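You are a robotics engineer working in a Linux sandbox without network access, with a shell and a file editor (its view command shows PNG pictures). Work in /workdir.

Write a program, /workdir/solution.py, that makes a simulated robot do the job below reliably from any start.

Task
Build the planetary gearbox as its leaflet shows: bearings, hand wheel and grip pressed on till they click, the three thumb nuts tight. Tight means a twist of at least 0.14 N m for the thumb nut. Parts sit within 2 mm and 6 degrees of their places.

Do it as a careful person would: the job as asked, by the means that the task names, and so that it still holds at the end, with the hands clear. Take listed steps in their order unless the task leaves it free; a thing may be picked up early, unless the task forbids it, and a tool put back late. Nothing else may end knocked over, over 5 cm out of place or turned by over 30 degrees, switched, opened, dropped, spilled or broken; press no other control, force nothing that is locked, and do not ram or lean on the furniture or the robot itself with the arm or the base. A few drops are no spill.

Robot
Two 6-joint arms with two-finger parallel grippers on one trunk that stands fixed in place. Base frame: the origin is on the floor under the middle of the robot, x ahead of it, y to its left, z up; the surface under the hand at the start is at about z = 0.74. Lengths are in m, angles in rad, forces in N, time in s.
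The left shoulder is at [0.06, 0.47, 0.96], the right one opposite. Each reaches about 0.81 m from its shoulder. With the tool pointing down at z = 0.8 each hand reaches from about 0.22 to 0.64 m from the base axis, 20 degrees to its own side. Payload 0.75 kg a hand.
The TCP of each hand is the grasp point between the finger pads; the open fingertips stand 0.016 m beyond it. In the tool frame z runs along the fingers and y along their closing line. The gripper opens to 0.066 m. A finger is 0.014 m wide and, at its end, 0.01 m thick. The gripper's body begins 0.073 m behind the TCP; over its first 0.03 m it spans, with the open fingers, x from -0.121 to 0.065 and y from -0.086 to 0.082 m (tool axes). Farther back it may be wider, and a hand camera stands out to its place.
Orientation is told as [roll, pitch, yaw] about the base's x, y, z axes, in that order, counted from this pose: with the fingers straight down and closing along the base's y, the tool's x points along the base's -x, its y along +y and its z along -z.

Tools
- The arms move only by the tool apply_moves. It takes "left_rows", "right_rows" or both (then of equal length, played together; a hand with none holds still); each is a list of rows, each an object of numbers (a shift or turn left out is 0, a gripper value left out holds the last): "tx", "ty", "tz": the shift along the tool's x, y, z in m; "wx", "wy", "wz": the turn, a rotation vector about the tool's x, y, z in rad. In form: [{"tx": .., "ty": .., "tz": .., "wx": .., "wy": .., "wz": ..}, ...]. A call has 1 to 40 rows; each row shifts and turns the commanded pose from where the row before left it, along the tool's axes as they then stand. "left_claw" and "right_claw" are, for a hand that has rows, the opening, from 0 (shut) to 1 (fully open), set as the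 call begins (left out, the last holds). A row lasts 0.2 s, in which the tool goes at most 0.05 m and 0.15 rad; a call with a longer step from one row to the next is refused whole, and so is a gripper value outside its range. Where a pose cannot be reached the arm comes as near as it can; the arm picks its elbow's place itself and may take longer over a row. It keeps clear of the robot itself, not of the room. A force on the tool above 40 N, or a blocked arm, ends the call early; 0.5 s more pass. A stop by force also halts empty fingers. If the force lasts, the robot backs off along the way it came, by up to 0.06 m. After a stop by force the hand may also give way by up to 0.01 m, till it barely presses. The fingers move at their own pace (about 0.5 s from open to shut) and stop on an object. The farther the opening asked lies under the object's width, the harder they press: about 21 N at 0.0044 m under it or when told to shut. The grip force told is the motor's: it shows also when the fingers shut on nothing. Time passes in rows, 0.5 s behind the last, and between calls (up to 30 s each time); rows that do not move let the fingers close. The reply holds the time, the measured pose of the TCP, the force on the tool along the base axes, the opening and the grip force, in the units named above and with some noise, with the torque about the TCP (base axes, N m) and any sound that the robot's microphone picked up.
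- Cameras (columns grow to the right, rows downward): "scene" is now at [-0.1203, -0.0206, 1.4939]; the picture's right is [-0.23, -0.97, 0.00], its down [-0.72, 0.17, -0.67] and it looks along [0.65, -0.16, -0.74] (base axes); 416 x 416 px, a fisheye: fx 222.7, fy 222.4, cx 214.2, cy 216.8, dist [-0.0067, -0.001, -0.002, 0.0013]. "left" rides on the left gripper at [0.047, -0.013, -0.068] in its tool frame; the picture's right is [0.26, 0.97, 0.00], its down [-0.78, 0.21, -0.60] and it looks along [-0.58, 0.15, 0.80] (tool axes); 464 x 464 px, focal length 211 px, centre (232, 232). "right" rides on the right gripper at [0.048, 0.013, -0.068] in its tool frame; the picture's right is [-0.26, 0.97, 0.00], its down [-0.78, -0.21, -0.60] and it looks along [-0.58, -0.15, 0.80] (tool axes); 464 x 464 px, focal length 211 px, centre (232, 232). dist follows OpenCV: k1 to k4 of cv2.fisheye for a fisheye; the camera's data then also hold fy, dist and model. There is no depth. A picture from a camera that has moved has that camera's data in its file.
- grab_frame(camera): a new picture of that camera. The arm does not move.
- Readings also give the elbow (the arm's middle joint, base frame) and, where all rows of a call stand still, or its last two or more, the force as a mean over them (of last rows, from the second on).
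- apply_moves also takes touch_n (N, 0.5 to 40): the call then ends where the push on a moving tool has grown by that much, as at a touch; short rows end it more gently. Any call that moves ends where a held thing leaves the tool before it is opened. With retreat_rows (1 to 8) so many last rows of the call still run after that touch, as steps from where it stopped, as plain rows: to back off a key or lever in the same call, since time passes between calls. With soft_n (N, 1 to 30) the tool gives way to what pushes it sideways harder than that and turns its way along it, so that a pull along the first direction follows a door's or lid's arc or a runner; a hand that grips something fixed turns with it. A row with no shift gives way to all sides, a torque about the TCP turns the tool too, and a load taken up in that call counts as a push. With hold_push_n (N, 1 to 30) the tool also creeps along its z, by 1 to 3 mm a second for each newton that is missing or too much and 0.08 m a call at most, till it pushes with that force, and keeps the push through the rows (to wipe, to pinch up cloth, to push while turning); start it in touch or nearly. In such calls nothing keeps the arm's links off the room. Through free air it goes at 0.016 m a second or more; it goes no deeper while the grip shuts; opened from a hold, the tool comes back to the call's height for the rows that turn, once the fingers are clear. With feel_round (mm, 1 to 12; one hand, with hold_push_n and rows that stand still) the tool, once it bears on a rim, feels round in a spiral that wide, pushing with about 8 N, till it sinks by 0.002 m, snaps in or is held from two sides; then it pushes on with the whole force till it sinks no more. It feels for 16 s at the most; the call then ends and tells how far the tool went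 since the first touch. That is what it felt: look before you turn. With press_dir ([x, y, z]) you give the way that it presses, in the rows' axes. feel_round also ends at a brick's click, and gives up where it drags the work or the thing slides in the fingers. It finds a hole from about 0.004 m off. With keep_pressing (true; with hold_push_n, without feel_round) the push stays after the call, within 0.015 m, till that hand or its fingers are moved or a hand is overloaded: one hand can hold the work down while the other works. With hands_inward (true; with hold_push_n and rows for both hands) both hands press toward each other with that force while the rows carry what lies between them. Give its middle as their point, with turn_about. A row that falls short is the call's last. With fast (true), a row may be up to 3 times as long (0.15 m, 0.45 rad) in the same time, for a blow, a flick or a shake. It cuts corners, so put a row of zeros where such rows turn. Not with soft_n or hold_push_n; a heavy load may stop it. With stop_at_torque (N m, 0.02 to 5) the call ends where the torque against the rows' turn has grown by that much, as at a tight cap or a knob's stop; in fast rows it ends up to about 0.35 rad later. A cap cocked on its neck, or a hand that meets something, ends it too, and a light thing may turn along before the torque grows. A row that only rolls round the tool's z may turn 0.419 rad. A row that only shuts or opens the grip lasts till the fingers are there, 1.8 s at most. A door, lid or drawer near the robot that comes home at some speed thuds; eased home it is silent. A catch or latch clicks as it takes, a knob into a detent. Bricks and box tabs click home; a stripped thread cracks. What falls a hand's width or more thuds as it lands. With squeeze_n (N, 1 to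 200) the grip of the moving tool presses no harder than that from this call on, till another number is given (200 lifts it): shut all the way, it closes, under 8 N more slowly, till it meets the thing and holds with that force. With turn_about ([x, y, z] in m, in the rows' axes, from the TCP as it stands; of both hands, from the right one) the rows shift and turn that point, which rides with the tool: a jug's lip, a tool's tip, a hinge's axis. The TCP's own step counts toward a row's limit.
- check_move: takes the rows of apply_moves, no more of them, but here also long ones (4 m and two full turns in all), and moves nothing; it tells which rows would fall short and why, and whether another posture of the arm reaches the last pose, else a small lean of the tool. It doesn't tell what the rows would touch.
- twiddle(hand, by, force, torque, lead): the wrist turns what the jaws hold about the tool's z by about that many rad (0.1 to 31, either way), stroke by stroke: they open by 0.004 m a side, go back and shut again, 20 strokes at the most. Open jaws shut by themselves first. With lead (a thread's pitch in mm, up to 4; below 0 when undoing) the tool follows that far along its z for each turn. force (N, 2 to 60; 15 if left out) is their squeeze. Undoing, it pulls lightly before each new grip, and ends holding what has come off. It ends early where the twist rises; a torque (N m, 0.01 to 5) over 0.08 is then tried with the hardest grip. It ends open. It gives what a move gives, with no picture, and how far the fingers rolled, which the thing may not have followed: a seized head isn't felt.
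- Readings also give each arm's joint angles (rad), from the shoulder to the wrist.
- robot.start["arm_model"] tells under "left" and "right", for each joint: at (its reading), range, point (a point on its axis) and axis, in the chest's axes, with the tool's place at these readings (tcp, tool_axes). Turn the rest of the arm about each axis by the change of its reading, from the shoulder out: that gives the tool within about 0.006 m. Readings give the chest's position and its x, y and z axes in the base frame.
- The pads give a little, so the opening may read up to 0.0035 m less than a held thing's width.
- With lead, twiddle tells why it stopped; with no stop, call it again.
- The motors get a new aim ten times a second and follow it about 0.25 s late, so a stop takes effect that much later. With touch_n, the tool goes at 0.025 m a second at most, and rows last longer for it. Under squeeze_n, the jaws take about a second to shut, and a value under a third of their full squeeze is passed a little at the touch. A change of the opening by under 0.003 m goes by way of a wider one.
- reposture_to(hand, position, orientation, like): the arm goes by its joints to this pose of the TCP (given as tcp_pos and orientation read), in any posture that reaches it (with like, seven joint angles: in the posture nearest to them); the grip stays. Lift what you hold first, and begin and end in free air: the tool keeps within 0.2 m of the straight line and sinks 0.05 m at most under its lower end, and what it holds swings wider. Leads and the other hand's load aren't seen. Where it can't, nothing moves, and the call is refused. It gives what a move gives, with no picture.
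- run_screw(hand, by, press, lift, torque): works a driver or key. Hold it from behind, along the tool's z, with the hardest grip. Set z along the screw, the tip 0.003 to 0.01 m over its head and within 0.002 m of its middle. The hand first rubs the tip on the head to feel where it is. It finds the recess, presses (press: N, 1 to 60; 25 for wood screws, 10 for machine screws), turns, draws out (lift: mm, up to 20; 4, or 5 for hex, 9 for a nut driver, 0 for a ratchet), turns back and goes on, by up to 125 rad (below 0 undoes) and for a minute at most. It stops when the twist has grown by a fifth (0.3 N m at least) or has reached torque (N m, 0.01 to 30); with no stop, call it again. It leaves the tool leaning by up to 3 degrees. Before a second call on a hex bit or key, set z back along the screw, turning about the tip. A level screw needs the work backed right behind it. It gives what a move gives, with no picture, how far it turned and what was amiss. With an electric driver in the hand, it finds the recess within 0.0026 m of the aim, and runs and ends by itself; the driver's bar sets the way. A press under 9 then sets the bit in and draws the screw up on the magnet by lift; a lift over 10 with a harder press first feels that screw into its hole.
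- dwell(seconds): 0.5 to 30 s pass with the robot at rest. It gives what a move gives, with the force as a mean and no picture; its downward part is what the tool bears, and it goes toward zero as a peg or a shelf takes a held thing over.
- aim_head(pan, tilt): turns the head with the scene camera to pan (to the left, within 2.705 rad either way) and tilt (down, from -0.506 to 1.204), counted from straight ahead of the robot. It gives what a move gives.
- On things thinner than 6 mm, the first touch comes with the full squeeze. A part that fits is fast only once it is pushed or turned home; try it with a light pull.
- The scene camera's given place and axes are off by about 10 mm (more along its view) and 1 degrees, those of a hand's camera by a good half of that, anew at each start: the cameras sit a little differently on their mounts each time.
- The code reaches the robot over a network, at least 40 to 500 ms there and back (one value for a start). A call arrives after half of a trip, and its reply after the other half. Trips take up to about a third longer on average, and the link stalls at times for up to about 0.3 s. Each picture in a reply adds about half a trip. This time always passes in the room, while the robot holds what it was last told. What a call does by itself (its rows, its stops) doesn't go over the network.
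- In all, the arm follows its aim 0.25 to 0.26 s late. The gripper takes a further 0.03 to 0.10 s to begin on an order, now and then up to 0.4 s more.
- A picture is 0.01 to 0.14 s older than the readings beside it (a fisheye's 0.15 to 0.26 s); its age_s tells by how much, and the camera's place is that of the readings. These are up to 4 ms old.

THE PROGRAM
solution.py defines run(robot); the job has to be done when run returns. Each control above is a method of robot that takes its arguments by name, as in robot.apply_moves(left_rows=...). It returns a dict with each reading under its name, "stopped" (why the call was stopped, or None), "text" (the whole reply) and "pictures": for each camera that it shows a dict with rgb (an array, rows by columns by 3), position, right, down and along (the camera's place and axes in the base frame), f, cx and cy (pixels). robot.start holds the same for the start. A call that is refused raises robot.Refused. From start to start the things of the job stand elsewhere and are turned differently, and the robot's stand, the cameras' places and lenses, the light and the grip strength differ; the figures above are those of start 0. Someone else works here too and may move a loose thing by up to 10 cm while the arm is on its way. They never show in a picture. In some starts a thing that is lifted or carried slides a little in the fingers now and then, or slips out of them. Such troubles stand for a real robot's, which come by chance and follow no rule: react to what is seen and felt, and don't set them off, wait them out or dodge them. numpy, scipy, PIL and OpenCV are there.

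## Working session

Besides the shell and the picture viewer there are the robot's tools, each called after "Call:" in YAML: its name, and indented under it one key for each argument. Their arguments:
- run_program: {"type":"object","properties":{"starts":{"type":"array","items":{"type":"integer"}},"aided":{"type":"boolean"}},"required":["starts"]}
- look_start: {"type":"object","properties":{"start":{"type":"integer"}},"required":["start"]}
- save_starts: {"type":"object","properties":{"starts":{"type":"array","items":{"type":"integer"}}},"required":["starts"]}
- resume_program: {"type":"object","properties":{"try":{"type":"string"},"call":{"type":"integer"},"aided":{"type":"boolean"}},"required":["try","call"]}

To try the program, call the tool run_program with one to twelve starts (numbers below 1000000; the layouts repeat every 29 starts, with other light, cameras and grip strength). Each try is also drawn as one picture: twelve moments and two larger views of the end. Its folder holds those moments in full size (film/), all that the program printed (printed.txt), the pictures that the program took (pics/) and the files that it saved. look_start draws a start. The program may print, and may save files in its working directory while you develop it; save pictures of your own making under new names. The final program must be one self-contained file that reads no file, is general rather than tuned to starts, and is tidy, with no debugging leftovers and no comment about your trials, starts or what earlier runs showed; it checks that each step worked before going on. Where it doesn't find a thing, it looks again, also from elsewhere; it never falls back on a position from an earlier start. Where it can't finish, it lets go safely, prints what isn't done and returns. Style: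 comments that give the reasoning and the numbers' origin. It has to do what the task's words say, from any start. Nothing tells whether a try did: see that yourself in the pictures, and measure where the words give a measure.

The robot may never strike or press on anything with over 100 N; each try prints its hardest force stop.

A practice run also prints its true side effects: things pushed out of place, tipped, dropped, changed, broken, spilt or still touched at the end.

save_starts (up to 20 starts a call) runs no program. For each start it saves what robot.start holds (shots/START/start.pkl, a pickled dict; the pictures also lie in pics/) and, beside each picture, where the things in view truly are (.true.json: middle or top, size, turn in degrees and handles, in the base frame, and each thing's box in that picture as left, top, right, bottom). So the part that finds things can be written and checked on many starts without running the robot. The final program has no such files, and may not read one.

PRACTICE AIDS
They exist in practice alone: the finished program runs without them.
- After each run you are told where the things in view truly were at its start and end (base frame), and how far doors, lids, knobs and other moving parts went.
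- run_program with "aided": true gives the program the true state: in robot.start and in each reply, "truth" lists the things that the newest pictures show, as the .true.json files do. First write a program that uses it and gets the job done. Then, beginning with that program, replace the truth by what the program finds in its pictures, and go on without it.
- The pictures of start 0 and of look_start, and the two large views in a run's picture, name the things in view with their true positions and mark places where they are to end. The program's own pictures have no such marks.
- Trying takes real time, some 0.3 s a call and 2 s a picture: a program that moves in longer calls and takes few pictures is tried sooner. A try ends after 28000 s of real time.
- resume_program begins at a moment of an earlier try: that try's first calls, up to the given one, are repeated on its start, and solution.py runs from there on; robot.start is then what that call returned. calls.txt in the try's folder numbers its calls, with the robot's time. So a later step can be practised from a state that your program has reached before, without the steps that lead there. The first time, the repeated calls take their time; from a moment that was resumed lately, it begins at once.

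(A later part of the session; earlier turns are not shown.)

Call:
run_program:
  starts: [1,10,14,19,3,5,9,4]
  aided: true

```text
start 1: the simulator could not run this start; take another

start 10: the simulator could not run this start; take another

start 14: the simulator could not run this start; take another

start 19: the program ran to its end; ended at 1295 s after 541 calls; force stops 2, the hardest at 40 N; side effects: none; picture: runs/020_start19/film.png
truly, at the start (base frame, m): gearbox base middle [0.435, 0.055, 0.778], turned -90.0 degrees; sun gear middle [0.331, 0.274, 0.782], turned 99.0 degrees; planet gear middle [0.595, -0.218, 0.755], turned -177.0 degrees; planet gear middle [0.406, -0.332, 0.747], turned 21.0 degrees; planet gear middle [0.593, -0.3, 0.754], turned -40.0 degrees; ring gear middle [0.599, 0.227, 0.755], turned 101.0 degrees; three-armed carrier middle [0.579, 0.049, 0.753], turned 29.0 degrees; spacer middle [0.313, -0.034, 0.748], turned 47.0 degrees; spacer middle [0.331, -0.193, 0.756], turned 25.0 degrees; spacer middle [0.566, -0.168, 0.756], turned -161.0 degrees; spacer middle [0.578, -0.036, 0.756], turned 10.0 degrees; ball bearing middle [0.46, -0.07, 0.758], turned -90.0 degrees; ball bearing middle [0.46, -0.126, 0.758], turned -90.0 degrees; ball bearing middle [0.46, -0.182, 0.758], turned -90.0 degrees; ball bearing middle [0.46, -0.238, 0.758], turned -90.0 degrees; thumb nut middle [0.403, 0.217, 0.755], turned -52.0 degrees
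truly, at the end (base frame, m): gearbox base middle [0.437, 0.055, 0.778], turned -90.0 degrees; sun gear middle [0.436, 0.054, 0.794], turned 83.0 degrees; planet gear middle [0.595, -0.219, 0.755], turned -177.0 degrees; planet gear middle [0.406, -0.332, 0.747], turned 21.0 degrees; planet gear middle [0.593, -0.301, 0.753], turned -40.0 degrees; ring gear middle [0.6, 0.226, 0.755], turned 101.0 degrees; three-armed carrier middle [0.581, 0.048, 0.753], turned 29.0 degrees; spacer middle [0.332, -0.193, 0.756], turned 25.0 degrees; spacer middle [0.567, -0.169, 0.756], turned -161.0 degrees; spacer middle [0.579, -0.037, 0.756], turned 10.0 degrees; ball bearing middle [0.461, -0.07, 0.758], turned -90.0 degrees; ball bearing middle [0.461, -0.126, 0.758], turned -90.0 degrees; ball bearing middle [0.461, -0.182, 0.758], turned -90.0 degrees; ball bearing middle [0.461, -0.238, 0.758], turned -90.0 degrees; thumb nut middle [0.474, 0.055, 0.815], turned 173.0 degrees; thumb nut middle [0.418, 0.087, 0.815], turned -94.0 degrees

start 3: the program ran to its end; ended at 118 s after 73 calls; force stops 0; side effects: none; picture: runs/020_start3/film.png
truly, at the start (base frame, m): gearbox base middle [0.385, 0.005, 0.778], turned -90.0 degrees; sun gear middle [0.264, 0.121, 0.778], turned 146.0 degrees; planet gear middle [0.555, -0.35, 0.754], turned -109.0 degrees; planet gear middle [0.279, -0.357, 0.752], turned -171.0 degrees; planet gear middle [0.498, -0.221, 0.755], turned 77.0 degrees; ring gear middle [0.552, 0.245, 0.755], turned -101.0 degrees; three-armed carrier middle [0.553, 0.049, 0.753], turned -103.0 degrees; spacer middle [0.556, -0.221, 0.756], turned -93.0 degrees; spacer middle [0.553, -0.29, 0.756], turned -75.0 degrees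; spacer middle [0.478, -0.156, 0.756], turned -96.0 degrees; ball bearing middle [0.41, -0.12, 0.758], turned -90.0 degrees; ball bearing middle [0.41, -0.176, 0.758], turned -90.0 degrees; ball bearing middle [0.41, -0.232, 0.758], turned -90.0 degrees; ball bearing middle [0.41, -0.288, 0.758], turned -90.0 degrees; thumb nut middle [0.373, 0.333, 0.755], turned -158.0 degrees; thumb nut middle [0.431, 0.335, 0.755], turned 106.0 degrees
truly, at the end (base frame, m): gearbox base middle [0.385, 0.005, 0.778], turned -90.0 degrees; sun gear middle [0.264, 0.121, 0.778], turned 146.0 degrees; planet gear middle [0.555, -0.35, 0.754], turned -109.0 degrees; planet gear middle [0.279, -0.357, 0.752], turned -171.0 degrees; planet gear middle [0.498, -0.221, 0.755], turned 77.0 degrees; ring gear middle [0.552, 0.245, 0.755], turned -101.0 degrees; three-armed carrier middle [0.553, 0.049, 0.753], turned -103.0 degrees; spacer middle [0.478, -0.156, 0.756], turned -96.0 degrees; ball bearing middle [0.41, -0.176, 0.758], turned -90.0 degrees; ball bearing middle [0.41, -0.232, 0.758], turned -90.0 degrees; ball bearing middle [0.41, -0.288, 0.758], turned -90.0 degrees; hand wheel middle [0.421, 0.196, 0.759], turned 115.0 degrees; gearbox leaflet middle [0.779, -0.041, 0.873], turned -79.0 degrees; gearbox kit board middle [0.44, 0.005, 0.749], turned -90.0 degrees

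start 5: the simulator could not run this start; take another

start 9: the program ran to its end; ended at 738 s after 383 calls; force stops 9, the hardest at 40 N; side effects: none; picture: runs/020_start9/film.png
truly, at the start (base frame, m): gearbox base middle [0.391, 0.019, 0.778], turned -89.0 degrees; sun gear middle [0.306, 0.206, 0.782], turned -39.0 degrees; planet gear middle [0.498, -0.247, 0.755], turned 59.0 degrees; planet gear middle [0.279, -0.036, 0.752], turned 174.0 degrees; planet gear middle [0.577, -0.191, 0.755], turned 110.0 degrees; ring gear middle [0.524, 0.222, 0.755], turned -89.0 degrees; three-armed carrier middle [0.546, 0.023, 0.753], turned -89.0 degrees; spacer middle [0.304, -0.176, 0.756], turned 140.0 degrees; spacer middle [0.451, -0.407, 0.748], turned -140.0 degrees; spacer middle [0.624, -0.045, 0.747], turned 87.0 degrees; spacer middle [0.569, -0.248, 0.756], turned 126.0 degrees; ball bearing middle [0.419, -0.105, 0.758], turned -89.0 degrees; ball bearing middle [0.42, -0.161, 0.758], turned -89.0 degrees; ball bearing middle [0.421, -0.217, 0.758], turned -89.0 degrees; ball bearing middle [0.423, -0.273, 0.758], turned -89.0 degrees; thumb nut middle [0.561, 0.097, 0.755], turned -52.0 degrees
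truly, at the end (base frame, m): gearbox base middle [0.391, 0.019, 0.778], turned -89.0 degrees; sun gear middle [0.391, 0.019, 0.794], turned -44.0 degrees; planet gear middle [0.498, -0.247, 0.755], turned 59.0 degrees; planet gear middle [0.278, -0.036, 0.752], turned 174.0 degrees; planet gear middle [0.577, -0.191, 0.755], turned 110.0 degrees; ring gear middle [0.524, 0.222, 0.755], turned -89.0 degrees; three-armed carrier middle [0.546, 0.023, 0.753], turned -89.0 degrees; spacer middle [0.429, 0.021, 0.768], turned 133.0 degrees; spacer middle [0.374, -0.014, 0.768], turned -86.0 degrees; spacer middle [0.372, 0.052, 0.768], turned 142.0 degrees; ball bearing middle [0.419, -0.105, 0.758], turned -89.0 degrees; ball bearing middle [0.42, -0.161, 0.758], turned -89.0 degrees; ball bearing middle [0.421, -0.217, 0.758], turned -89.0 degrees; ball bearing middle [0.423, -0.273, 0.758], turned -89.0 degrees; thumb nut middle [0.561, 0.097, 0.755], turned -52.0 degrees; hand wheel middle [0.401, 0.27, 0.759], turned -89.0 degrees

start 4: the simulator could not run this start; take another
```

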